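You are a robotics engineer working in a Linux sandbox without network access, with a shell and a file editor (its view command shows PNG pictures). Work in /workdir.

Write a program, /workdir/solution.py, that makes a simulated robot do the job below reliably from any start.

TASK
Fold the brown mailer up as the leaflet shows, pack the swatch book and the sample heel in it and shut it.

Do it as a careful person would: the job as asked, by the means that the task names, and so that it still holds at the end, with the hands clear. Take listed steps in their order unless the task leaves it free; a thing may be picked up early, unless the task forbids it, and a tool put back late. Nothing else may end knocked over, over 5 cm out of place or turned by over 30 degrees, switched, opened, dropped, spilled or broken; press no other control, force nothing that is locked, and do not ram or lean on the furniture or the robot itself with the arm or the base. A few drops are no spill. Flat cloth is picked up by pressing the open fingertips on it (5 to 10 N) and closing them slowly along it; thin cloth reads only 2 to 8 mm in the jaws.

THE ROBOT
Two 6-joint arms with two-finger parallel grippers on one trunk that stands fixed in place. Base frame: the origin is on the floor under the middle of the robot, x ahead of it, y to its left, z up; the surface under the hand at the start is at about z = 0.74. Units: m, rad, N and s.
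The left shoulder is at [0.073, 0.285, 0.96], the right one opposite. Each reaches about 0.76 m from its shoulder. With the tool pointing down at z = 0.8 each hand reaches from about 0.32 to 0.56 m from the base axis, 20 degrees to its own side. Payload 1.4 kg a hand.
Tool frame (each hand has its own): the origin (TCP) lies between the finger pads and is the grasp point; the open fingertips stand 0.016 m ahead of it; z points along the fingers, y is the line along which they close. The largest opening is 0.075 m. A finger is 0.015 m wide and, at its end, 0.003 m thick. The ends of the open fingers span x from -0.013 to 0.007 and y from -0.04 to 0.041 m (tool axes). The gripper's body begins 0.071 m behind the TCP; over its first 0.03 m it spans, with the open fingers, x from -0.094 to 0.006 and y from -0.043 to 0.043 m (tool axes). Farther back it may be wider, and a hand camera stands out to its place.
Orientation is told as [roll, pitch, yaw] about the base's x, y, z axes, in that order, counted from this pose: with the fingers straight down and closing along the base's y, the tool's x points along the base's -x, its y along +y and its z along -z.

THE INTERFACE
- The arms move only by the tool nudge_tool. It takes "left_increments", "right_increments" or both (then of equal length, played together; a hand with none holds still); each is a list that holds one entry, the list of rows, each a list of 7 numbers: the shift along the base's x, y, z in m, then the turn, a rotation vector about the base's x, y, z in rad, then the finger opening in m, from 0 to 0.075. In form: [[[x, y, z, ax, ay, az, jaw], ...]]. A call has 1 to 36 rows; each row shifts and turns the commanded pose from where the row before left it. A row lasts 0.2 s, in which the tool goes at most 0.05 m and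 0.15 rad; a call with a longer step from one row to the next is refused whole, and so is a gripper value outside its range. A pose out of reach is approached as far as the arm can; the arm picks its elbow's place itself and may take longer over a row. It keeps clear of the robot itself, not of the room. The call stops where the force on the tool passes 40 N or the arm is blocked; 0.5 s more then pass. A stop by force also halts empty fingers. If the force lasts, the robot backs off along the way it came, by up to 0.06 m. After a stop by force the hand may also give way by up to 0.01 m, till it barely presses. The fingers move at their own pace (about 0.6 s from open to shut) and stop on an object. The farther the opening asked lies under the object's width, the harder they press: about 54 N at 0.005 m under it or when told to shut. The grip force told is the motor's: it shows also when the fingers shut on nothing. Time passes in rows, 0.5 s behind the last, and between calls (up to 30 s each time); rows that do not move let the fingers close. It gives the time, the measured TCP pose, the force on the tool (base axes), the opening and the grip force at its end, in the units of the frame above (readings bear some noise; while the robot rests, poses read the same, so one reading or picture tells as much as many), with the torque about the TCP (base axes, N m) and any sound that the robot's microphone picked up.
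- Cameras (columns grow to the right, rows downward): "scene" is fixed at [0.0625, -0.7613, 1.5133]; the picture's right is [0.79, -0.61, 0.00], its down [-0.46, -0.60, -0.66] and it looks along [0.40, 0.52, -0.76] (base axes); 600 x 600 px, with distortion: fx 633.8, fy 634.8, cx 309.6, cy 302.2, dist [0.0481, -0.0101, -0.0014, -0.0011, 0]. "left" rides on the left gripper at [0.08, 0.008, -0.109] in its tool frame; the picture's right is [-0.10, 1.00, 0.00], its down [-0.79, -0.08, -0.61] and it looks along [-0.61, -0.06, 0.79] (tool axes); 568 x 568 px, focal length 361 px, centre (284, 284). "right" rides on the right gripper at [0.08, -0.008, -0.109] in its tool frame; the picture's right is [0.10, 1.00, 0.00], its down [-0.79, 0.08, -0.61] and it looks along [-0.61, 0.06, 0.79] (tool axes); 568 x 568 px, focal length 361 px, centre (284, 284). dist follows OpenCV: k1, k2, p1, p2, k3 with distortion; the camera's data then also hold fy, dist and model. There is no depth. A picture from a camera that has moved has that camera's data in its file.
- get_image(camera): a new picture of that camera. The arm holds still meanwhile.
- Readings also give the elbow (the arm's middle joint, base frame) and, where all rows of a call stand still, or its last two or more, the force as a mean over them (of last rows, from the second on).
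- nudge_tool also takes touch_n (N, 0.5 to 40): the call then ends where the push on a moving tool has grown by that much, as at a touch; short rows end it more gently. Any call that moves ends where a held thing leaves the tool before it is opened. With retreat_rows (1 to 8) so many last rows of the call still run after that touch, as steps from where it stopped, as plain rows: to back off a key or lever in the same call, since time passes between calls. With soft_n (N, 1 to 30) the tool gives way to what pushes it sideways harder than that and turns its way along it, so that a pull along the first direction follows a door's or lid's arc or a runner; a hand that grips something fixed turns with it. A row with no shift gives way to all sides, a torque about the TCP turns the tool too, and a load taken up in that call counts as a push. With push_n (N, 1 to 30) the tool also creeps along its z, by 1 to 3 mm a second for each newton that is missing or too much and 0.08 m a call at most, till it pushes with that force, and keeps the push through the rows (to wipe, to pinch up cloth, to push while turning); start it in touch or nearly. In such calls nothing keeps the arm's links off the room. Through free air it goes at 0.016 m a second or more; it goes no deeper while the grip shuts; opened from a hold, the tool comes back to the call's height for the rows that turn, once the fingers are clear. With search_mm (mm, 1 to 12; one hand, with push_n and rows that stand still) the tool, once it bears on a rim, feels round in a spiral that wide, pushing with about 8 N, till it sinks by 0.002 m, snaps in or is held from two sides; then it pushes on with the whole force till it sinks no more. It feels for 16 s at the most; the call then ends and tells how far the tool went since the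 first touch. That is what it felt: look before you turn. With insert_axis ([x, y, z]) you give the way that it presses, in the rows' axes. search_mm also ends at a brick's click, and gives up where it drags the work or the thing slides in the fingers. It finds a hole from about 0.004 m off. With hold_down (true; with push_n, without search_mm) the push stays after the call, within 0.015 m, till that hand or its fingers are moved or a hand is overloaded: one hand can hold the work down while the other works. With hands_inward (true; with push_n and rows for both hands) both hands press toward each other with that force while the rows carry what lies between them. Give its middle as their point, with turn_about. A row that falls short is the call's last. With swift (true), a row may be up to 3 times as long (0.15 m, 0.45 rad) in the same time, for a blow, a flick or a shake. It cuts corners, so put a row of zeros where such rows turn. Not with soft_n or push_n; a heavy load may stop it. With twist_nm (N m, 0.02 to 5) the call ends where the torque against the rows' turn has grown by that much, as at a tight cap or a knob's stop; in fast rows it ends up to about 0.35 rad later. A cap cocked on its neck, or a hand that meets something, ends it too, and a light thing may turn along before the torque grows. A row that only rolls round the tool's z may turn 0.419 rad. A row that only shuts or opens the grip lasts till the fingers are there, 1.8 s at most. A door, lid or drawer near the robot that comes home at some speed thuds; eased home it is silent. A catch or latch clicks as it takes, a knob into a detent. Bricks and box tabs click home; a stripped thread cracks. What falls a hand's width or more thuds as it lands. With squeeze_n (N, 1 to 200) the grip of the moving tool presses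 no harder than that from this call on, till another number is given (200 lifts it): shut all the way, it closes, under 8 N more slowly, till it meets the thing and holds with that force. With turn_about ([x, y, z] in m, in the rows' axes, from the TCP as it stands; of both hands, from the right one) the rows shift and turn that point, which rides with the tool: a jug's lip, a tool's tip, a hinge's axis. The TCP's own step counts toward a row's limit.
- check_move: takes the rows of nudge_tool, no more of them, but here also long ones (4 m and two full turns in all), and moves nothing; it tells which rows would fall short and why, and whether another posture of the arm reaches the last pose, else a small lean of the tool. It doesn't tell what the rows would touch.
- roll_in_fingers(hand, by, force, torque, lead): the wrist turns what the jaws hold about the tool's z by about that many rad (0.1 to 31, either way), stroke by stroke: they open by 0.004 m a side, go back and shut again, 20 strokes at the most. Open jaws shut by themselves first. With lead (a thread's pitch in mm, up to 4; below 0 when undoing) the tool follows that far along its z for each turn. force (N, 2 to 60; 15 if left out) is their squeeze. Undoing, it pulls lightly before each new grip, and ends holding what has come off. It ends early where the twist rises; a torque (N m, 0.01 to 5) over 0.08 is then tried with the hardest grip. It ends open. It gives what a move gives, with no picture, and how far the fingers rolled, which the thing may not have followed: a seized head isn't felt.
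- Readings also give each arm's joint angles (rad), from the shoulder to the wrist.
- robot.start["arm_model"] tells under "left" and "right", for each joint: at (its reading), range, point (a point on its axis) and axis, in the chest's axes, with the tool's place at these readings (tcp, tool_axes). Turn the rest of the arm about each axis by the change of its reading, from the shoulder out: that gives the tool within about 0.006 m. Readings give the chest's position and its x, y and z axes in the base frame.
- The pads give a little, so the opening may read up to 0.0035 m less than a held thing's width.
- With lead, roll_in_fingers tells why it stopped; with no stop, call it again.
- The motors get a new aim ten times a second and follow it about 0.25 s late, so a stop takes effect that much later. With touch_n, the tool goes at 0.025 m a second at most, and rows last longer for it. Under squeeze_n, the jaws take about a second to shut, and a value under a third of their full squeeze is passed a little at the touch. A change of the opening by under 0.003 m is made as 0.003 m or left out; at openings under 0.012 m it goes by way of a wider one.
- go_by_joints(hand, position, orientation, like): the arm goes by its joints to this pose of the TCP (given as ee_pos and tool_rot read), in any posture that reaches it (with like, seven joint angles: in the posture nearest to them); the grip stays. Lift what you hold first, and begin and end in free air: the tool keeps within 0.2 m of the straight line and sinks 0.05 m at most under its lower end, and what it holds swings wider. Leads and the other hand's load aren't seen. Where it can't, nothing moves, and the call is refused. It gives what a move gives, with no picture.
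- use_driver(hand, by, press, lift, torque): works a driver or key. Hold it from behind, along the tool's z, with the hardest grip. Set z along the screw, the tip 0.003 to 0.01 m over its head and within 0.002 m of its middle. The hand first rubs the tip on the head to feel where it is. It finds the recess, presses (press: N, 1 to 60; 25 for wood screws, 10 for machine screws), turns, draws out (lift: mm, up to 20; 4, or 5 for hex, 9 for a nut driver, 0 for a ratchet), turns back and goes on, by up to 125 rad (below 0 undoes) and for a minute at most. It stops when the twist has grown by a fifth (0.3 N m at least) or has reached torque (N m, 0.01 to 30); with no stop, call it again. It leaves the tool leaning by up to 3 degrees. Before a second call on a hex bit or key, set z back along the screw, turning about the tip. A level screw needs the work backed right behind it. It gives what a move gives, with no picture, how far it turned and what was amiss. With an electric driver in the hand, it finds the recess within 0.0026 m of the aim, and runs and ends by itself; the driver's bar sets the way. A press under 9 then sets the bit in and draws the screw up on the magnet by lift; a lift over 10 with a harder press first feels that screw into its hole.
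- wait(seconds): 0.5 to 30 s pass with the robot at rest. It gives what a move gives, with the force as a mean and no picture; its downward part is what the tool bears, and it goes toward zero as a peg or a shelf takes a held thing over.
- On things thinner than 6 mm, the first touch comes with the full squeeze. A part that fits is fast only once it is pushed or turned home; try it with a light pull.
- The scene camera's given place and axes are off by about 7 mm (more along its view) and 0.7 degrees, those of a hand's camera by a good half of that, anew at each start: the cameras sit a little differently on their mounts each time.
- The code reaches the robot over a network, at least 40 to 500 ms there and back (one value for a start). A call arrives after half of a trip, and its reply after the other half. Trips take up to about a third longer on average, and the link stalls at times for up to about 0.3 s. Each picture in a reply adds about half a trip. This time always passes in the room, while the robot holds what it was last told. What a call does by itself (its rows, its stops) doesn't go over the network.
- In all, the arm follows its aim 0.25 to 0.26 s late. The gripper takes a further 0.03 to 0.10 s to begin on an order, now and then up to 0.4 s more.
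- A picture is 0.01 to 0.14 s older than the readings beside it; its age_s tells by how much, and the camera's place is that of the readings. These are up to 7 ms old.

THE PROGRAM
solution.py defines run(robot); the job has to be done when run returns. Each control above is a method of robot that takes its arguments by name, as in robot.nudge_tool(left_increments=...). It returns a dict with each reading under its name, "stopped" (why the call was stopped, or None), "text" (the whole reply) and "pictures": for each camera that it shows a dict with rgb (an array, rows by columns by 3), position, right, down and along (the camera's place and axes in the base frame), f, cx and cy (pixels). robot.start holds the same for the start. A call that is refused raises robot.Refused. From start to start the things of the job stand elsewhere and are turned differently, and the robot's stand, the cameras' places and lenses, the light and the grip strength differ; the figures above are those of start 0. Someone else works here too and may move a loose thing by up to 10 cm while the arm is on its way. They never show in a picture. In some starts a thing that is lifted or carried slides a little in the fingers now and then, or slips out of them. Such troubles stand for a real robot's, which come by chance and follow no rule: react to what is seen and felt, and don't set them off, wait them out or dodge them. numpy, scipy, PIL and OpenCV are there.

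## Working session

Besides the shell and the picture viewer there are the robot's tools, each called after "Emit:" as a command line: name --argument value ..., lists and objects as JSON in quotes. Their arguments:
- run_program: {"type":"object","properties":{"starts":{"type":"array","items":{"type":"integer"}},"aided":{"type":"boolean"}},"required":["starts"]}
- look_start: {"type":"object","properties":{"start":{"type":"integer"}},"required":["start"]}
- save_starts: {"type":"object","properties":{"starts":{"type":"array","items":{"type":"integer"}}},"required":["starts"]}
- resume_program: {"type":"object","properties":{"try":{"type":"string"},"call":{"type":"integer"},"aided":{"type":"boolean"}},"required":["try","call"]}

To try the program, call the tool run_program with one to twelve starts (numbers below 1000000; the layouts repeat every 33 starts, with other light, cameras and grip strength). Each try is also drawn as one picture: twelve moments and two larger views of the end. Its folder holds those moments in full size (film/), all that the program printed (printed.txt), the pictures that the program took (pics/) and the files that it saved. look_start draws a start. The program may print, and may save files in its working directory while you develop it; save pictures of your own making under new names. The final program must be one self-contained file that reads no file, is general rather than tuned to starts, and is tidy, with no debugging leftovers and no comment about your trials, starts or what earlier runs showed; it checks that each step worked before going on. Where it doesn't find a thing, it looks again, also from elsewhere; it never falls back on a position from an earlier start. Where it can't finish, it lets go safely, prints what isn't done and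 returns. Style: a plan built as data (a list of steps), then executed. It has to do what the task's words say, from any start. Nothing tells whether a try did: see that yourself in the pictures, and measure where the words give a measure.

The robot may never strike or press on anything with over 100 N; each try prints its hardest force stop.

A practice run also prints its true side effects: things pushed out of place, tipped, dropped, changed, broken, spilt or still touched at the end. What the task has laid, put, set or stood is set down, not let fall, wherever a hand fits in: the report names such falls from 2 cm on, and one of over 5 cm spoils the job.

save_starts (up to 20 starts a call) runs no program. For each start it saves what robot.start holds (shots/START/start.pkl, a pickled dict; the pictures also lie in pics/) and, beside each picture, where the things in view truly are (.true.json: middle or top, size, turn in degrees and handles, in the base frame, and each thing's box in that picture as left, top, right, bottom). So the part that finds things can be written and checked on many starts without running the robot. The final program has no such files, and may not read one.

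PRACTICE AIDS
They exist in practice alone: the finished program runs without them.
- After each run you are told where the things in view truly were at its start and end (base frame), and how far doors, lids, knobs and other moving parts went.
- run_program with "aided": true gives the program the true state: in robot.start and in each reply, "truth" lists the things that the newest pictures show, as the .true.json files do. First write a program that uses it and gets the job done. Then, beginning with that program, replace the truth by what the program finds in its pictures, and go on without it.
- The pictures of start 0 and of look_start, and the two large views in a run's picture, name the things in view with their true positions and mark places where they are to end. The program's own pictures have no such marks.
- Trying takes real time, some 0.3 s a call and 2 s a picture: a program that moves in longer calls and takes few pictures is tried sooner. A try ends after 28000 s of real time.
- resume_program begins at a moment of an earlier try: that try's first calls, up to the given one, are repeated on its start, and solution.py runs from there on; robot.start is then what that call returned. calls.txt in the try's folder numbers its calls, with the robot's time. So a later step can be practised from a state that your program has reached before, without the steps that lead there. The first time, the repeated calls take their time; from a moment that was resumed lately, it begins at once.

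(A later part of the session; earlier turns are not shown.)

```bash
cd /workdir && cat src/p3.py src/p4.py src/p5.py
```

```text
# ------------------------------------------------------------------------------------- looking

CELL = 10
CELLS = grid(np.arange(0, 900, CELL), np.arange(-750, 750, CELL), [0])[:, :, 0]
FOOTPRINT = np.concatenate(list(SAMPLES.values()))[::10, 0]
ARM_SPREADS = np.r_[np.radians([1, 1, 1.5, 3, 3, 3]), [10] * 3, [4] * 3, np.radians([0.5] * 3)]


def locate_camera(view, pose):
    """Corrects a view by the flat blank; gives the weights that its shift and turn deserve."""
    spreads = np.r_[[1e-3] * (3 + len(PANELS)), [30] * 3, [6] * 3]
    fit = fit_outline([view], pose, {}, spreads, (50, 50, 40, 40, 30, 30, 20, 14, 10, 8, 6, 5, 4, 4))
    noise = np.diag(np.square([0.5] * 3 + [0.1] * 3))
    return np.linalg.inv(np.linalg.cholesky(np.linalg.inv(fit.information[-6:, -6:]) + noise))


def calibrate(shots, pose):
    """Fits each arm's errors to its views of the flat blank; gives the blank's pose and the misfits."""
    located = [(arm, view, locate_camera(view, pose)) for arm, views in shots.items() for view in views]

    def misses(values):
        for arm, errors in zip(shots, values[3:].reshape(len(shots), -1)):
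            arm.set_errors(errors * ARM_SPREADS)
        found = []
        for arm, view, weights in located:
            eye, axes = arm.true_camera(*view.as_read)
            seen = placed(view.eye - placed(ZERO, pose), pose * (1, 1, 0) + values[:3])
            turn = rotation_vector(axes @ (heading(values[2]) @ view.axes).T)
            found.append(weights @ np.r_[eye - seen, np.degrees(turn)])
        return np.array(found)

    values, trust = np.zeros(3 + len(ARM_SPREADS) * len(shots)), 1
    for _ in range(4):
        values = least_squares(lambda guess: np.r_[(trust * misses(guess)).ravel(), guess[3:]], values, max_nfev=4).x
        misfits = np.linalg.norm(misses(values), axis=1, keepdims=True)
        trust = 1 / np.hypot(1, misfits / 5)
    return pose + values[:3], misfits


class Job:
    """The body and what it has seen of the mailer, the things to pack and the table."""

    def __init__(self, robot):
        self.body = Body(robot)
        self.arms = self.body.arms
        self.scene_camera = camera_pose(robot.start["pictures"]["scene"])
        self.pose = None
        self.angles = dict.fromkeys(PANELS, 0.0)
        self.places = {}
        self.free = np.zeros(CELLS.shape[:2], bool)
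        self.hold = self.holder = None

    def hand(self, name, pose=None):
        return Hand(self.body, self.arms[name], self.pose if pose is None else pose)

    def view(self, camera):
        view = View(self.body.robot.get_image(camera=camera)["pictures"][camera])
        view.eye, view.axes = self.arms[camera].true_camera(*view.as_read) if camera in self.arms else self.scene_camera
        return view

    def view_from(self, arm, spin, eye, target):
        """A hand's view from a place on its own side, with its camera spun out from the robot's side."""
        key = arm.view_key(np.multiply(eye, (1, arm.side, 1)), target, (-cos(spin), arm.side * sin(spin), 0))
        self.body.swing({arm: [key]}, hold=1)
        return self.view(arm.name)

    def views(self):
        return [self.view(name) for name, arm in self.arms.items() if arm.watching] + [self.view("scene")]

    def note_free(self, views):
        for view in views:
            self.free |= view.sees("table", CELLS) > 0

    def note_covered(self, outline):
        """Counts the table under one of the job's own things as free."""
        mask = np.zeros(self.free.shape, np.uint8)
        cv2.fillPoly(mask, [np.rint((outline - CELLS[0, 0])[:, 1::-1] / CELL).astype(np.int32)], 1)
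        self.free |= cv2.dilate(mask, np.ones((3, 3), np.uint8)) > 0

    def blocked(self, points):
        """How many of these points are not over free table."""
        return np.sum(~pixels(self.free, (points - CELLS[0, 0])[:, 1::-1] / CELL))

    def look(self, expected=()):
        """Sees anew where the mailer is and how it is folded; gives how far it has moved."""
        views = self.views()
        angles = {**self.angles, **dict(expected)}
        fit = fit_mailer(views, self.pose, angles, expected)
        if fit.bare > 0.02:
            again = fit_mailer(views, search_pose(views, angles, self.pose, 120, 40), angles, expected)
            fit = min(fit, again, key=lambda candidate: candidate.bare)
        if fit.bare > 0.2:
            raise Trouble("the mailer doesn't look as it should")
        moved = apart(fit.pose, self.pose)
        self.pose, self.angles = fit.pose, fit.angles
        return moved


def apart(pose, other):
    """About how far the walls move between two poses of the mailer."""
    return np.linalg.norm(np.subtract(pose, other) * (1, 1, 2))


# --------------------------------------------------------------------------------------- hands

def attitude(slope, yaw=0, roll=0, tipped=0):
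    """The way the fingers point and the side their camera is on, in a Hand's axes.

    The fingers point inward, down by slope and toward the lid by yaw. The camera is on the
    robot's side, or rolled underneath from there. All that is then tipped toward the robot.
    """
    pointing = np.array([sin(yaw) * cos(slope), -cos(yaw) * cos(slope), -sin(slope)])
    level = np.array([-cos(yaw), -sin(yaw), 0])
    camera_side = level * cos(roll) + np.cross(pointing, level) * sin(roll)
    return np.array([pointing, camera_side]) @ rotation(np.radians(tipped) * Y)


def on_panel(panel, spot, **angles):
    """Where a spot of the flat blank is at these angles, and the way its panel folds there."""
    turn, shift = panel_frames(ZERO, angles)[panel]
    return turn @ spot + shift, turn[:, 2]


class Hand:
    """An arm at work on a thing, in that thing's axes u, w and z.

    w runs toward the arm's own side, so the mailer's near panels are always the left_ ones.
    """

    def __init__(self, body, arm, pose):
        self.body, self.arm, self.pose = body, arm, np.array(pose, float)
        self.origin, self.axes = placed(ZERO, pose), heading(pose[2]) * (1, arm.side, 1)

    def place(self, point):
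        return self.origin + self.axes @ point

    def key(self, tip, directions, force=ZERO, jaw=0, loads=None):
        loads = [(self.place(at), self.axes @ push) for at, push in loads or [(tip, force)]]
        return self.arm.key(self.place(tip), tool_axes(*directions @ self.axes.T), jaw, loads)

    def push(self, contact, directions, force=0):
        tip, way = contact
        return self.key(tip, directions, force * way)

    def span(self, loads, pointing, camera_side):
        """The key with one fingertip at each of two (point, force) loads."""
        (first, _), (second, _) = loads
        side = np.cross(second - first, pointing)
        directions = np.array([pointing, side * np.sign(side @ camera_side)])
        return self.key((first + second) / 2, directions, jaw=np.linalg.norm(second - first), loads=loads)

    def tip(self):
        return (self.arm.true_pose(self.arm.reading)[0] - self.origin) @ self.axes

    def move(self, *keys, **options):
        self.body.move({self.arm: keys}, **options)

    def swing(self, *keys):
        self.body.swing({self.arm: keys})

    def enter(self, key, distance=70):
        self.swing(self.arm.backed(key, distance))

    def leave(self, *keys, distance=70):
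        self.move(*keys, self.arm.backed(keys[-1], distance), step=20, hold=0)


def watch(job, *names):
    """Takes hands up and aside, to where their cameras see the mailer."""
    hands = [job.hand(name, ZERO) for name in names if not job.arms[name].watching]
    if hands:
        job.body.swing({hand.arm: [hand.key((390, 230, 235), attitude(80, 0, 90))] for hand in hands}, hold=1)
    for hand in hands:
        hand.arm.watching = True
        if np.linalg.norm(hand.arm.command[0] - hand.arm.reading[0]) > 8:
            hand.arm.command = hand.arm.reading


def approach(job, name, key_for, distance):
    """Brings a hand to short of a key on the mailer, and follows if the mailer is moved meanwhile."""
    for _ in range(4):
        hand = job.hand(name)
        hand.enter(key_for(hand), distance)
        if not any(arm.watching for arm in job.arms.values()) or job.look() < 10:
            return job.hand(name)
        watch(job, name)
    raise Trouble("the mailer doesn't stay where it is")


class Press(namedtuple("Press", "arm spot attitude force")):
    """Shut fingers that hold the card down on the table."""

    def key(self, hand, share=1.0, brace=0):
        return hand.key((*self.spot, CARD), attitude(*self.attitude), (0, -brace, -share * self.force))

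    def take(self, job):
        hand = approach(job, self.arm, lambda hand: self.key(hand, 0), 100)
        hand.move(hand.arm.backed(self.key(hand, 0), 28), step=30, hold=0)
        hand.move(*[self.key(hand, share) for share in (0, 0.5, 1)])
        return hand

    def release(self, hand):
        hand.leave(self.key(hand, 0.5), self.key(hand, 0), distance=100)


class Grip(namedtuple("Grip", "arm x angle height slope")):
    """Fingers that take the front wall, slide the mailer to x and hold it down there."""

    def key(self, hand, share=1.0, brace=0, angle=None, jaw=0):
        angle = angle or self.angle
        tip, _ = on_panel("front", (-64 - self.height, 54, CARD / 2), front=angle)
        return hand.key(tip, attitude(self.slope, 0, 90, 90 - angle), (0, -brace, -share * 20), jaw)

    def take(self, job):
        angle = np.clip(job.angles["front"], 65, 85)
        hand = approach(job, self.arm, lambda hand: self.key(hand, 0, angle=angle, jaw=55), 110)
        hand.move(self.key(hand, 0, angle=angle, jaw=55), step=15, hold=0)
        hand.move(self.key(hand, 0, angle=angle, jaw=20), self.key(hand, 0, angle=angle), hold=3, squeeze_n=200)
        hand = job.hand(self.arm, (self.x, 0, 0))
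        hand.move(self.key(hand, 0.05))
        hand.move(self.key(hand))
        return hand

    def release(self, hand):
        hand.move(self.key(hand, 0))
        hand.move(self.key(hand, 0, jaw=55), hold=2)
        hand.leave(self.key(hand, 0, angle=82, jaw=55), distance=110)


def change_hold(job, hold):
    if job.hold not in (None, hold):
        job.hold.release(job.holder)
        if not hold or hold.arm != job.hold.arm:
            watch(job, job.hold.arm)
        job.hold = None
    if job.hold != hold:
        job.holder, job.hold = hold.take(job), hold


def let_go(job):
    """Eases both hands off whatever they touch, from wherever they are, and takes them away."""
    for arm in sorted(job.arms.values(), key=lambda arm: job.hold is not None and arm.name == job.hold.arm):
        if not arm.watching:
            here = Key(arm.inverse(*arm.reading), 0, arm.jaw)
            opened = here._replace(jaw=arm.gap + 12)
            for keys in ([here], [opened], [arm.backed(opened, 100)]):
                with suppress(Trouble):
                    job.body.move({arm: keys}, step=15, hold=2)
            with suppress(Trouble):
                watch(job, arm.name)
    job.hold = None
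# ---------------------------------------------------------------------------------- making room

# Each view is (spin of the camera, its place on the arm's own side).
BLANK_VIEWS = ((130, (380, 60, 330)), (120, (470, 310, 240)), (100, (280, 330, 310)), (90, (400, 150, 240)),
               (-20, (280, 260, 230)), (-50, (270, -50, 240)), (-60, (360, -40, 240)), (-70, (290, 40, 240)))
TABLE_VIEWS = (((0, (320, 200, 330)), (600, 150)), ((0, (240, 420, 310)), (440, 460)))


def stand_aside(job, *names):
    hands = [job.hand(name, ZERO) for name in names]
    job.body.swing({hand.arm: [hand.key((270, 450, 250), attitude(90))] for hand in hands}, hold=1)


def table_views(job, arm):
    return [job.view_from(arm, *view, (x, arm.side * y, 0)) for view, (x, y) in TABLE_VIEWS]


def survey(job):
    """Finds the flat blank, calibrates the arms and cameras on it and maps the table."""
    stand_aside(job, *job.arms)
    views = [job.view("scene")]
    watch(job, *job.arms)
    pose = search_pose(views + job.views(), {}, np.array([400.0, -60, 0]), 240, 180)
    stand_aside(job, "right")
    shots, others = {}, {}
    for name, arm in job.arms.items():
        shots[arm] = [job.view_from(arm, *view, placed((60, 0, 0), pose)) for view in BLANK_VIEWS]
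        others[arm] = table_views(job, arm)
        stand_aside(job, name)
    scene = job.view("scene")
    watch(job, *job.arms)
    job.pose, misfits = calibrate(shots, search_pose(sum(shots.values(), [])[::3], {}, pose, 120, 40))
    if np.sum(misfits > 8) > 2:
        raise Trouble("the views of the blank don't agree")
    locate_camera(scene, job.pose)
    job.scene_camera, views = (scene.eye, scene.axes), [scene]
    for arm in shots:
        for view in shots[arm] + others[arm]:
            view.eye, view.axes = arm.true_camera(*view.as_read)
            views.append(view)
    job.note_free(views)
    for outline in by_panel(panel_corners(job.pose, {})):
        job.note_covered(outline[:len(outline) // 2])
    for thing in (BOOK, HEEL):
        find(job, thing, views)


def find(job, thing, views):
    """Notes where a thing lies; where these views don't show it, the hands look over the table."""
    found = sightings(thing, views)
    for name, arm in job.arms.items():
        if not found:
            watch(job, *job.arms)
            found = sightings(thing, table_views(job, arm) + [job.view("scene")])
            watch(job, name)
    if not found:
        raise Trouble(f"the {thing.name} is nowhere to be seen")
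    job.places[thing] = found[0]
    job.note_covered(placed(thing.outline(5), found[0]))


WIDEST_GRASP = 66


def grasp(hand, height, jaw=0, lean=30, u=0):
    return hand.key((u, 0, 7 + height), attitude(90 - lean, 90, 90), jaw=jaw)


def best_grasp(job, thing, leans):
    """The hand, turned as the thing is, and the first of these leans with which it can be taken."""
    place = job.places[thing]
    turns = (0, 180) if thing.length > WIDEST_GRASP else (0, 90, 180, 270)
    hands = [job.hand("left" if place[1] > 0 else "right", place + (0, 0, turn)) for turn in turns]
    hands.sort(key=lambda hand: abs(grasp(hand, 0).joints[5]))
    for lean, hand in product(leans, hands):
        if all(job.body.allows(hand.arm, grasp(hand, height, 75, lean, -10)) for height in (0, 80)):
            return hand, lean
    return None


def pick_up(job, thing, leans):
    """Takes a thing by its sides and lifts it a little; gives the hand and its lean."""
    for _ in range(4):
        watch(job, *job.arms)
        place, choice = job.places[thing], best_grasp(job, thing, leans)
        if not choice:
            raise Trouble(f"the {thing.name} is out of reach")
        hand, lean = choice
        hand.swing(grasp(hand, 80, 75, lean))
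        hand.move(grasp(hand, 45, 75, lean), step=20)
        find(job, thing, [job.view(hand.arm.name)])
        shift = job.places[thing] - place
        if np.hypot(*shift[:2]) < 20 and not hand.arm.watching:
            hand = job.hand(hand.arm.name, hand.pose + (*shift[:2], (shift[2] + 45) % 90 - 45))
            hand.move(grasp(hand, 25, 75, lean), grasp(hand, 0, 75, lean))
            hand.move(grasp(hand, 0, 0, lean), hold=4, squeeze_n=25)
            hand.move(grasp(hand, 15, 0, lean))
            check_held(hand, thing)
            return hand, lean
    raise Trouble(f"the {thing.name} doesn't stay where it is")


def check_held(hand, thing):
    if not thing.width - 8 < hand.arm.gap < min(thing.length + 6, WIDEST_GRASP + 4):
        raise Trouble(f"the {thing.name} isn't in the fingers")


def open_a_little(hand, key):
    opened = key._replace(jaw=hand.arm.gap + 10)
    hand.move(opened, hold=3, squeeze_n=200)
    return opened


def out_of_the_way(job, thing):
    return abs(job.places[thing][1]) > 360


def set_aside(job, thing):
    hand, lean = pick_up(job, thing, (15, 0, 30, 45, -15))
    side = hand.arm.side
    spots = grid(np.arange(390, 520, 20), side * np.arange(380, 540, 20), [side * 20]).reshape(-1, 3)
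    spot = min(spots, key=lambda spot: np.hypot(spot[0] - 410, spot[1] - side * 430)
               + 100 * sum(job.blocked(placed(thing.outline(margin), spot)) for margin in (-20, 0, 20, 40)))
    hand = job.hand(hand.arm.name, spot)
    hand.move(grasp(hand, 15, 0, lean), step=25)
    check_held(hand, thing)
    hand.move(grasp(hand, 0, 0, lean), step=8, hold=2)
    hand.leave(open_a_little(hand, grasp(hand, 0, 0, lean)), distance=90)
    find(job, thing, [job.view(hand.arm.name)])
    watch(job, hand.arm.name)


def roomy_pose(job, wanted):
    """The pose nearest to the wanted one at which the table has room for what lies flat of the mailer."""
    flat = 1.05 * FOOTPRINT[FOOTPRINT[:, 0] < (400 if job.angles["back"] < 20 else 230)]

    def cost(pose):
        points = placed(flat, pose)
        return 10 * job.blocked(points[points[:, 0] > pose[0] - 105]) + np.hypot(*(pose - wanted)[:2] * (1, 2))

    return min(wanted + grid(np.arange(-70, 71, 10), np.arange(-40, 41, 20), [0]).reshape(-1, 3), key=cost)


def lies_at(job, wanted):
    return apart(job.pose, roomy_pose(job, wanted)) < 15


def dragging(job, arm, start, way, part, height, force):
    """The key of a fingertip that drags the card, at a part of the way."""
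    hand, ahead = job.hand(arm.name, start + part * way), job.hand(arm.name, start + (part + 0.01) * way)
    tip = np.array([0, 115, CARD + height])
    outward = (hand.place(tip) - arm.base) * (1, 1, 0)
    lean = np.interp(np.linalg.norm(outward), (420, 620), (0.35, 0.85))
    directions = np.array([lean * unit(outward) - Z, -outward]) @ hand.axes
    friction = 0.55 * (part > 0) * unit(ahead.place(tip) - hand.place(tip)) @ hand.axes
    return hand.key(tip, directions, force * (friction - Z))


def slide(job, wanted):
    """Slides and turns the mailer under two fingertips, a stretch at a time."""
    def keys(*stations):
        return {arm: [dragging(job, arm, start, way, *station) for station in stations] for arm in job.arms.values()}

    for _ in range(6):
        if lies_at(job, wanted):
            return
        turn = np.clip((wanted[2] - job.pose[2] + 180) % 360 - 180, -40, 40)
        start, way = np.r_[job.pose[:2], -turn / 2], roomy_pose(job, (*wanted[:2], job.pose[2] + turn)) - job.pose
        job.body.swing(keys((0, 90, 0), (0, 25, 0)))
        job.body.move(keys((0, 0, 0), (0, 0, 12)))
        job.body.move(keys(*[(part, 0, 12) for part in np.linspace(0.01, 1.1, 5)]))
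        job.body.move(keys((1.1, 0, 0), (1.1, 90, 0)), step=20, hold=0)
        watch(job, *job.arms)
        job.pose = job.pose + way
        job.look()
```

```bash
cd /workdir && cat src/p6.py src/p7.py
```

```text
# ------------------------------------------------------------------------------------- folding
# A crease springs back to about 0.57 of the angle it was bent to, so all are bent well past it.

def pry_up(job, hand, u, hinge, length):
    """Lifts a flat side panel off the table by pushing on its edge, till it stays a little raised."""
    def edge(angle, push=0, lift=0, out=0, height=0):
        slope = max(angle / 2, angle - 22)
        tip = (u, hinge + length * cos(angle) + 3 + out, length * sin(angle) + height)
        return hand.key(tip, attitude(95), (0, -push * cos(slope), lift - push * sin(slope)))

    def braced(*braces):
        return [job.hold.key(job.holder, brace=brace) for brace in braces]

    hand.swing(edge(0, out=20, height=80), edge(0, out=20, height=25))
    hand.move(edge(0, out=20), edge(0, 0, -2.5, out=20), step=8)
    job.body.move({hand.arm: [edge(0, 0, -2.5), edge(0, 12, -2.5)], job.holder.arm: braced(0, 5)}, step=5)
    hand.move(*[edge(angle, 12, 1) for angle in (8, 16, 26, 38, 52)], step=3, hold=6)
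    job.body.move({hand.arm: [edge(40, out=2), edge(20, out=24), edge(20, out=24, height=50)],
                   job.holder.arm: braced(0)}, hold=0)


def under_lid(hand, angle, force=0, w=80):
    return hand.push(on_panel("back", (204, w, -5), back=angle), attitude(18, 22, -6), force)


def break_long_creases(job, hand):
    """With a finger under the lid, swings all up about the front wall's crease, then about the back wall's."""
    def about_front(angle):
        tip = (272 * cos(angle) - 64, 88, 272 * sin(angle))
        return hand.key(tip, attitude(12, 15), (-1.5 * sin(angle), 0, 1.5 * cos(angle)))

    low = attitude(35, 25)
    hand.swing(hand.key((195, 185, 90), low), hand.key((195, 175, 25), low))
    hand.move(hand.key((195, 165, 3), low, -Z), hand.key((203, 132, 3), low, -Z), step=8)
    hand.move(hand.key((205, 128, 30), attitude(25, 20)), hand.key((205, 120, 62), attitude(12, 15)), about_front(11))
    hand.move(*map(about_front, range(18, 67, 8)), step=20, hold=3)
    hand.move(*map(about_front, range(55, 14, -10)), under_lid(hand, 24), step=25)
    change_hold(job, Press(job.hold.arm, (0, 62), (59, 0, 90), 22))
    hand.move(*[under_lid(hand, angle, 3) for angle in (23, 35, 48, 60, 76, 88)], step=20, hold=4)
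    hand.move(*[under_lid(hand, angle) for angle in (70, 55, 36)], under_lid(hand, 34, w=190), step=25, hold=0)


def fold_front(job, hand):
    def at(u, z, forward=0, up=0, w=48):
        return hand.key((u, w, z), attitude(48, -8, 70), (forward, 0, up))

    hand.swing(at(-135, 90, w=130), at(-142, 35, w=70))
    hand.move(at(-143, 8))
    hand.move(at(-129, 6, 2, 0.5), at(-119, 22, 4, 1), at(-102, 37, 5, 1), at(-69, 44, 6), at(-46, 40, 5, -3),
              at(-35, 32, 4.7, -5.2), hold=8)
    hand.move(at(-46, 40, 1), at(-65, 44), at(-95, 44), at(-105, 100, w=100), step=20, hold=0)


# The back wall's angle, the finger's spot on it or the lid, the finger's attitude and its force.
BACK_SWEEP = ((45, 204, 80, (18, 22, -6), 2), (65, 204, 80, (18, 22, -6), 2), (85, 199, 80, (18, 22, -6), 2),
              (100, 192, 80, (20, 22, -8), 2.3), (114, 184, 80, (22, 20, -5), 2.5), (128, 164, 75, (30, 14, 12), 3),
              (136, 136, 62, (42, 0, 45), 5), (140, 111, 52, (52, -12, 80), 8), (146, 110, 52, (52, -12, 80), 12))


def fold_back(job, hand):
    def keys(rows, share):
        return [hand.push(on_panel("back", (u, w, -3.5), back=angle), attitude(*way), share * force)
                for angle, u, w, way, force in rows]

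    below = job.angles["back"] - 12
    hand.swing(under_lid(hand, below + 25, w=230), under_lid(hand, below, w=190))
    hand.move(under_lid(hand, below), *keys(BACK_SWEEP, 1), step=14)
    job.body.wait(18)
    hand.move(*keys(BACK_SWEEP[-2:2:-1], 0.3), under_lid(hand, 80), under_lid(hand, 78, w=200), step=15, hold=0)


# The ear's angle and the finger's attitude there.
EAR_ATTITUDES = {"front": ((0, 52, 0, 85), (60, 50, 12, 80), (110, 45, 18, 45), (150, 42, 14, 10)),
                 "back": ((-30, 35, 2, 0), (60, 37, 35, 0), (150, 37, 44, 0))}


def fold_ear(job, hand, wall):
    def behind(angle, force=0, gap=3.5):
        ear = f"left_{wall}_ear"
        spot = (81 if wall == "back" else -81, 137, -gap)
        contact = on_panel(ear, spot, **{wall: 85, ear: angle})
        return hand.push(contact, attitude(*blend(angle, EAR_ATTITUDES[wall])), force)

    if wall == "front":
        hand.enter(behind(0, gap=43), 90)
        hand.move(hand.arm.backed(behind(0, gap=43), 8), behind(0, gap=20), step=15)
    else:
        way_round = [hand.key(tip, attitude(35, 12)) for tip in ((125, 215, 70), (135, 165, 30), (135, 130, 17))]
        hand.swing(way_round[0])
        hand.move(*way_round[1:], behind(-30, gap=13), behind(-30, 2.5), behind(-15, 2.5), step=15)
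    hand.move(*[behind(angle, 2.3) for angle in (0, 15, 30, 45, 60, 81, 102, 123, 146)])
    job.body.wait(6)
    hand.leave(behind(125), behind(100), behind(80, gap=10), distance=90)


def right_back_wall(job, hand):
    def behind(angle, force=0, w=80):
        return hand.push(on_panel("back", (164, w, -3.5), back=angle), attitude(33, 4), force)

    start = job.angles["back"] - 15
    hand.swing(behind(start, w=230))
    hand.move(behind(start), step=30, hold=0)
    hand.move(behind(82, 1), behind(95, 1.5), hold=5)
    hand.move(behind(80), behind(72), behind(74, w=200), step=20, hold=0)


def bend_wing_back(job, hand):
    """Gets the lid's wing out of the side wall's way."""
    def at(*tip, force=0):
        return hand.key(tip, attitude(35, 40), force * X)

    hand.swing(at(0, 180, 140))
    hand.move(at(20, 130, 118), at(75, 130, 118, force=2), at(105, 122, 115, force=4), hold=10)
    hand.move(at(35, 130, 118), at(10, 200, 120), step=20, hold=0)


def roll_side_wall(job, hand):
    """Raises the outer wall, rolls the inner one over the ears and presses its tabs home."""
    def on_inner(outer, bend, along, gap):
        return on_panel("left_inner", (-8, 173 + along, -gap), left_outer=outer, left_inner=bend)

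    def raising(angle, force=2.5):
        jaw, slope, yaw = blend(angle, ((0, 0, 33, 0), (20, 0, 33, 7), (90, 52, 28, 33)))
        tip, way = on_inner(angle, 26, 40, 3.5)
        directions = attitude(slope, yaw)
        return hand.key(tip + np.cross(*directions) * jaw / 2, directions, jaw=jaw, loads=[(tip, force * way)])

    def rolling(outer, bend, along, outer_force, inner_force):
        first, first_way = on_panel("left_outer", (-8, 151, -0.5), left_outer=outer)
        second, second_way = on_inner(outer, bend, along, 0.5)
        pointing = cos(35) * unit(np.cross(X, second - first)) + sin(35) * X
        return hand.span([(first, outer_force * first_way), (second, inner_force * second_way)], pointing, -X)

    def astride(u, z, jaw, force=0, lean=40):
        tip, directions = np.array([u, min(106 - jaw / 2, 100), z]), attitude(90 - lean, 90, 90)
        return hand.key(tip, directions, jaw=jaw, loads=[(tip - 85 * directions[0], -force * Z)])

    hand.swing(hand.key((-8, 275, 90), attitude(40)), hand.key((-8, 262, 25), attitude(35)))
    hand.move(hand.key((-8, 247, 5), attitude(33)), hand.key((-8, 217, 4), attitude(33)), raising(0, 1))
    hand.move(*map(raising, range(15, 91, 15)))
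    for row in ((90, 40, 40, 0, 2.5), (92, 65, 40, 0, 3), (92, 95, 42, 0, 3.2), (90, 120, 42, 1.5, 3.2)):
        hand.move(rolling(*row), step=10)
    job.body.heard = ""
    hand.move(astride(-8, 32, 42, 2, 35), astride(-8, 24, 26, 1, 35), astride(10, 17, 26), step=6, hold=10)
    hand.move(astride(10, 17, 0), hold=4, squeeze_n=40)
    hand.move(astride(10, 12, 30, 10), astride(10, 12, 30, 20), step=8, hold=15, squeeze_n=200)
    hand.move(astride(10, 20, 30), astride(-30, 95, 30), step=15, hold=0)
    hand.swing(hand.key((-60, 230, 150), attitude(70, 30)))
    if "click" not in job.body.heard:
        raise Trouble("the side wall's tabs haven't clicked home")


# ------------------------------------------------------------------------- packing and shutting

def pack(job, thing, v):
    if not best_grasp(job, thing, [30]):
        set_aside(job, thing)
    hand, _ = pick_up(job, thing, [30])
    name, side = hand.arm.name, hand.arm.side

    def over(v):
        return job.hand(name, (*placed((0, v, 0), job.pose)[:2], job.pose[2]))

    hand.move(grasp(over(side * 240), 15, u=-45), step=25)
    job.look()
    hand.move(grasp(over(side * 190), 85, u=-45), grasp(over(v), 85, u=-20), grasp(over(v), 75), step=25)
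    check_held(hand, thing)
    hand.move(grasp(over(v), 28), step=15, hold=0)
    hand.move(grasp(over(v), 2), step=8, hold=2)
    jaw = open_a_little(hand, grasp(over(v), 2)).jaw
    hand.move(grasp(over(v), 33, jaw, u=-8), grasp(over(v), 105, jaw, u=-30), step=20)
    find(job, thing, [job.view_from(hand.arm, 90, (job.pose[0] - 70, 160, 350), placed(ZERO, job.pose))])
    watch(job, name)


def packed(job, thing, v):
    u, v, _ = placed(thing.outline(-5), job.places[thing] - job.pose * (1, 1, 0)).dot(heading(job.pose[2])).T
    return np.all(np.abs(u) < 62) and np.all(np.abs(v) < 96)


def fold_flap(job, hand):
    """Pinches the tuck flap at the top of the upright lid and twists it over."""
    def pinch(angle, jaw=0, lid=0):
        tip, _ = on_panel("flap", (273, 64, CARD / 2), back=90, lid=lid, flap=angle)
        return hand.key(tip, attitude(22, 0, 90, lid + angle), jaw=jaw)

    lean = job.angles["back"] + job.angles["lid"] - 90
    hand.enter(pinch(0, 55, lean))
    hand.move(pinch(0, 55, lean), step=20)
    hand.move(pinch(0, 15), pinch(0), hold=3)
    hand.move(*map(pinch, range(15, 91, 15)), pinch(102, lid=-10), step=30, hold=20)
    hand.move(pinch(80), pinch(58), step=30)
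    hand.move(pinch(58, 30), hold=2)
    hand.leave(pinch(58, 30), distance=90)


def fold_wing(job, hand):
    def behind(angle, force=0, gap=3.5):
        contact = on_panel("left_wing", (187, 134, -gap), back=90, left_wing=angle)
        return hand.push(contact, attitude(30, 16 + angle / 40), force)

    start = min(job.angles[hand.arm.name + "_wing"], 60)
    hand.enter(behind(start, gap=20))
    hand.move(behind(start, gap=20), step=20, hold=0)
    hand.move(*[behind(angle, 3) for angle in np.linspace(start, 150, 9)])
    job.body.wait(6)
    hand.leave(behind(125), behind(100), behind(80, gap=10), distance=90)


def draw_near(job, grip):
    change_hold(job, grip)
    change_hold(job, None)
    job.look()


def is_near(job, grip):
    return apart(job.pose, (grip.x, 0, 0)) < 25


class Backstop(namedtuple("Backstop", "arm")):
    """A finger on the table behind the back wall."""

    WAY = ((70, 190, 90), (88, 130, 45), (88, 25, 25), (77, 25, 8), (77, 25, 2))

    def take(self, job):
        hand = approach(job, self.arm, lambda hand: hand.key(self.WAY[0], attitude(33)), 60)
        keys = [hand.key(tip, attitude(33)) for tip in self.WAY]
        hand.move(*keys[:3], step=25, hold=0)
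        hand.move(*keys[3:], hand.key(self.WAY[-1], attitude(33), -8 * Z), step=10)
        return hand

    def release(self, hand):
        hand.leave(*[hand.key(tip, attitude(33)) for tip in reversed(self.WAY)])


# The lid's and the flap's angles, the fingers' forces on them, the finger's spot on the flap and
# how far the lid bends away from the other finger.
TUCK_SWEEP = ((0, 57, 0, 1.5, 46, 10), (8, 63, 0, 2, 46, 10), (14, 75, 0, 2.8, 45, 8), (18, 90, 0, 3.5, 44, 6),
              (24, 103, 1, 4.2, 42, 3), (32, 112, 2, 4.6, 41, 2.5), (42, 115, 2.2, 4.6, 40, 2.5),
              (52, 115, 2.2, 4.6, 39, 2.5), (61, 114, 2.2, 4.8, 36, 2.5), (69, 112, 2.2, 5, 32, 2.5))


def tuck_lid(job, hand):
    """With one finger on the lid and one on the flap, swings the lid down and steers the flap inside."""
    def astride(lid, flap, lid_force, flap_force, along, lid_gap, flap_gap=2):
        angles, pointing = dict(back=90, lid=lid, flap=flap), attitude(28, min(0.15 * lid, 9))[0]
        first, first_way = on_panel("lid", (np.interp(flap, (60, 110), (233, 224)), 45, -lid_gap), **angles)
        second, second_way = on_panel("flap", (251.5 + along, 45, -flap_gap), **angles)
        skew = Y * ((second - first) @ pointing) / pointing[1] / 2
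        loads = [(first + skew, lid_force * first_way), (second - skew, flap_force * second_way)]
        return hand.span(loads, pointing, first_way + second_way)

    arm, start = hand.arm, astride(0, 55, 0, 0, 44, 10, 9)
    hand.enter(start, 90)
    hand.move(start, step=15)
    limit, lag = 5000 * np.array([0.45, 0.45, 0.35, 0.25, 0.2, 0.06]) / arm.STIFFNESS, 0
    for row in TUCK_SWEEP:
        key = astride(*row)
        with suppress(Slipped):
            hand.move(key._replace(push=key.push + lag))
        lag = np.clip(lag + 0.8 * (key.joints - arm.inverse(*arm.reading)), -limit, limit)
    with suppress(Slipped):
        hand.move(astride(73, 103, 3, 0, 24, 2.5, 9), astride(76, 100, 3, 0, 20, 2.5, 20), step=8, hold=2)
    hand.leave(astride(70, 90, 0, 0, 5, 20, 25), astride(55, 90, 0, 0, 5, 20, 25), distance=90)


def press_lid(job, hand):
    def on_lid(angle, force=0, gap=0.5):
        return hand.push(on_panel("lid", (227, 0, -gap), back=90, lid=angle), attitude(73), force)

    start = min(job.angles["lid"], 75)
    hand.swing(on_lid(start, gap=70), on_lid(start, gap=30))
    hand.move(on_lid(start, gap=5), on_lid(77, 3), on_lid(84, 4), on_lid(90, 5), on_lid(90, 9), step=8)
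    job.body.wait(5)
    hand.move(on_lid(90), on_lid(85, gap=80), hold=0)
# ---------------------------------------------------------------------------------------- plan

TRIES = 3


class Chore(namedtuple("Chore", "name action check arguments", defaults=[()])):
    """A step that has both hands to itself."""

    def done(self, job):
        return self.check(job, *self.arguments)

    def do(self, job):
        change_hold(job, None)
        self.action(job, *self.arguments)


class Fold(namedtuple("Fold", "name hold arm action creases arguments", defaults=[()])):
    """A step in which one hand folds while the other holds; creases gives (least, usual, most) angles."""

    def done(self, job):
        return all(least <= job.angles[name] <= most for name, (least, _, most) in self.creases.items())

    def do(self, job):
        change_hold(job, self.hold)
        job.look()
        self.action(job, job.hand(self.arm), *self.arguments)
        watch(job, self.arm)
        job.look({name: usual for name, (_, usual, _) in self.creases.items()})


def surveyed(job):
    return len(job.places) == 2


def ear_steps(side, hold):
    return [Fold(f"turn the {side} {wall} ear in", hold, side, fold_ear, {f"{side}_{wall}_ear": (65, 88, 130)}, [wall])
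            for wall in ("front", "back")]


def side_wall_steps(side, hold):
    return [
        Fold(f"bend the {side} lid wing back", hold, side, bend_wing_back, {f"{side}_wing": (-60, -15, 5)}),
        Fold(f"pry the {side} inner wall up", hold, side, pry_up, {f"{side}_inner": (12, 24, 180)}, (-12, 173, 61)),
        Fold(f"roll the {side} side wall over", hold, side, roll_side_wall,
             {f"{side}_outer": (75, 90, 105), f"{side}_top": (50, 88, 130), f"{side}_inner": (50, 92, 130)}),
    ]


PLAN = [
    Chore("find the mailer, the swatch book and the sample heel", survey, surveyed),
    Chore("set the swatch book aside", set_aside, out_of_the_way, [BOOK]),
    Chore("set the sample heel aside", set_aside, out_of_the_way, [HEEL]),
    Chore("slide the blank within reach of both hands", slide, lies_at, [(385, -10, -30)]),
    Fold("pry the right lid wing up", Press("left", (175, 30), (48, 60, 60), 24), "right", pry_up,
         {"right_wing": (12, 24, 90)}, (198, 92.6, 53.3)),
    Fold("break the creases of the front and back walls", Press("left", (-85, 30), (61, 0, 77), 24), "right",
         break_long_creases, {"back": (25, 41, 90), "front": (9, 18, 90)}),
    Chore("turn the mailer square to the robot", slide, lies_at, [(400, 0, 0)]),
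    Fold("fold the front wall up", Press("left", (15, 15), (55,), 24), "right", fold_front, {"front": (55, 72, 110)}),
    Fold("fold the back wall up", Press("left", (20, 200), (63, 0, 28), 26), "right", fold_back,
         {"back": (76, 86, 110), "left_back_ear": (-70, -25, 20), "right_back_ear": (-70, -25, 20)}),
    *ear_steps("right", Grip("left", 412, 85, 20, 61)),
    *ear_steps("left", Grip("right", 412, 85, 20, 61)),
    Fold("set the back wall upright", Grip("right", 412, 85, 20, 61), "left", right_back_wall, {"back": (87, 92, 110)}),
    *side_wall_steps("left", Grip("right", 465, 87, 20, 61)),
    *side_wall_steps("right", Grip("left", 465, 90, 20, 61)),
    Chore("pack the sample heel", pack, packed, [HEEL, -30]),
    Chore("pack the swatch book", pack, packed, [BOOK, 37]),
    Fold("fold the tuck flap", Grip("left", 465, 90, 42, 48), "right", fold_flap, {"flap": (42, 53, 110)}),
    Fold("fold the right lid wing", Grip("left", 465, 90, 42, 48), "right", fold_wing, {"right_wing": (78, 86, 120)}),
    Fold("fold the left lid wing", Grip("right", 465, 90, 42, 48), "left", fold_wing, {"left_wing": (78, 86, 120)}),
    Chore("draw the mailer nearer", draw_near, is_near, [Grip("right", 415, 90, 42, 48)]),
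    Fold("tuck the wings and the flap in", Backstop("left"), "right", tuck_lid,
         {"lid": (62, 72, 100), "flap": (80, 102, 130)}),
    Fold("press the lid shut", None, "right", press_lid, {"lid": (86, 90, 100), "flap": (75, 90, 130)}),
]


def carry_out(step, job):
    """Repeats a step till it is seen to be done; gives what stood in the way if it never is."""
    problem = None
    for _ in range(TRIES):
        if step.done(job) and not problem:
            break
        try:
            step.do(job)
            problem = None
        except Trouble as trouble:
            problem = str(trouble)
            let_go(job)
    return problem or (None if step.done(job) else "it didn't come out right")


def run(robot):
    job = Job(robot)
    for index, step in enumerate(PLAN):
        problem = carry_out(step, job)
        if problem:
            let_go(job)
            print(f"Could not {step.name}: {problem}.")
            print("Not done:", "; ".join(later.name for later in PLAN[index:]))
            return
    print("The mailer is folded, packed and shut.")
```

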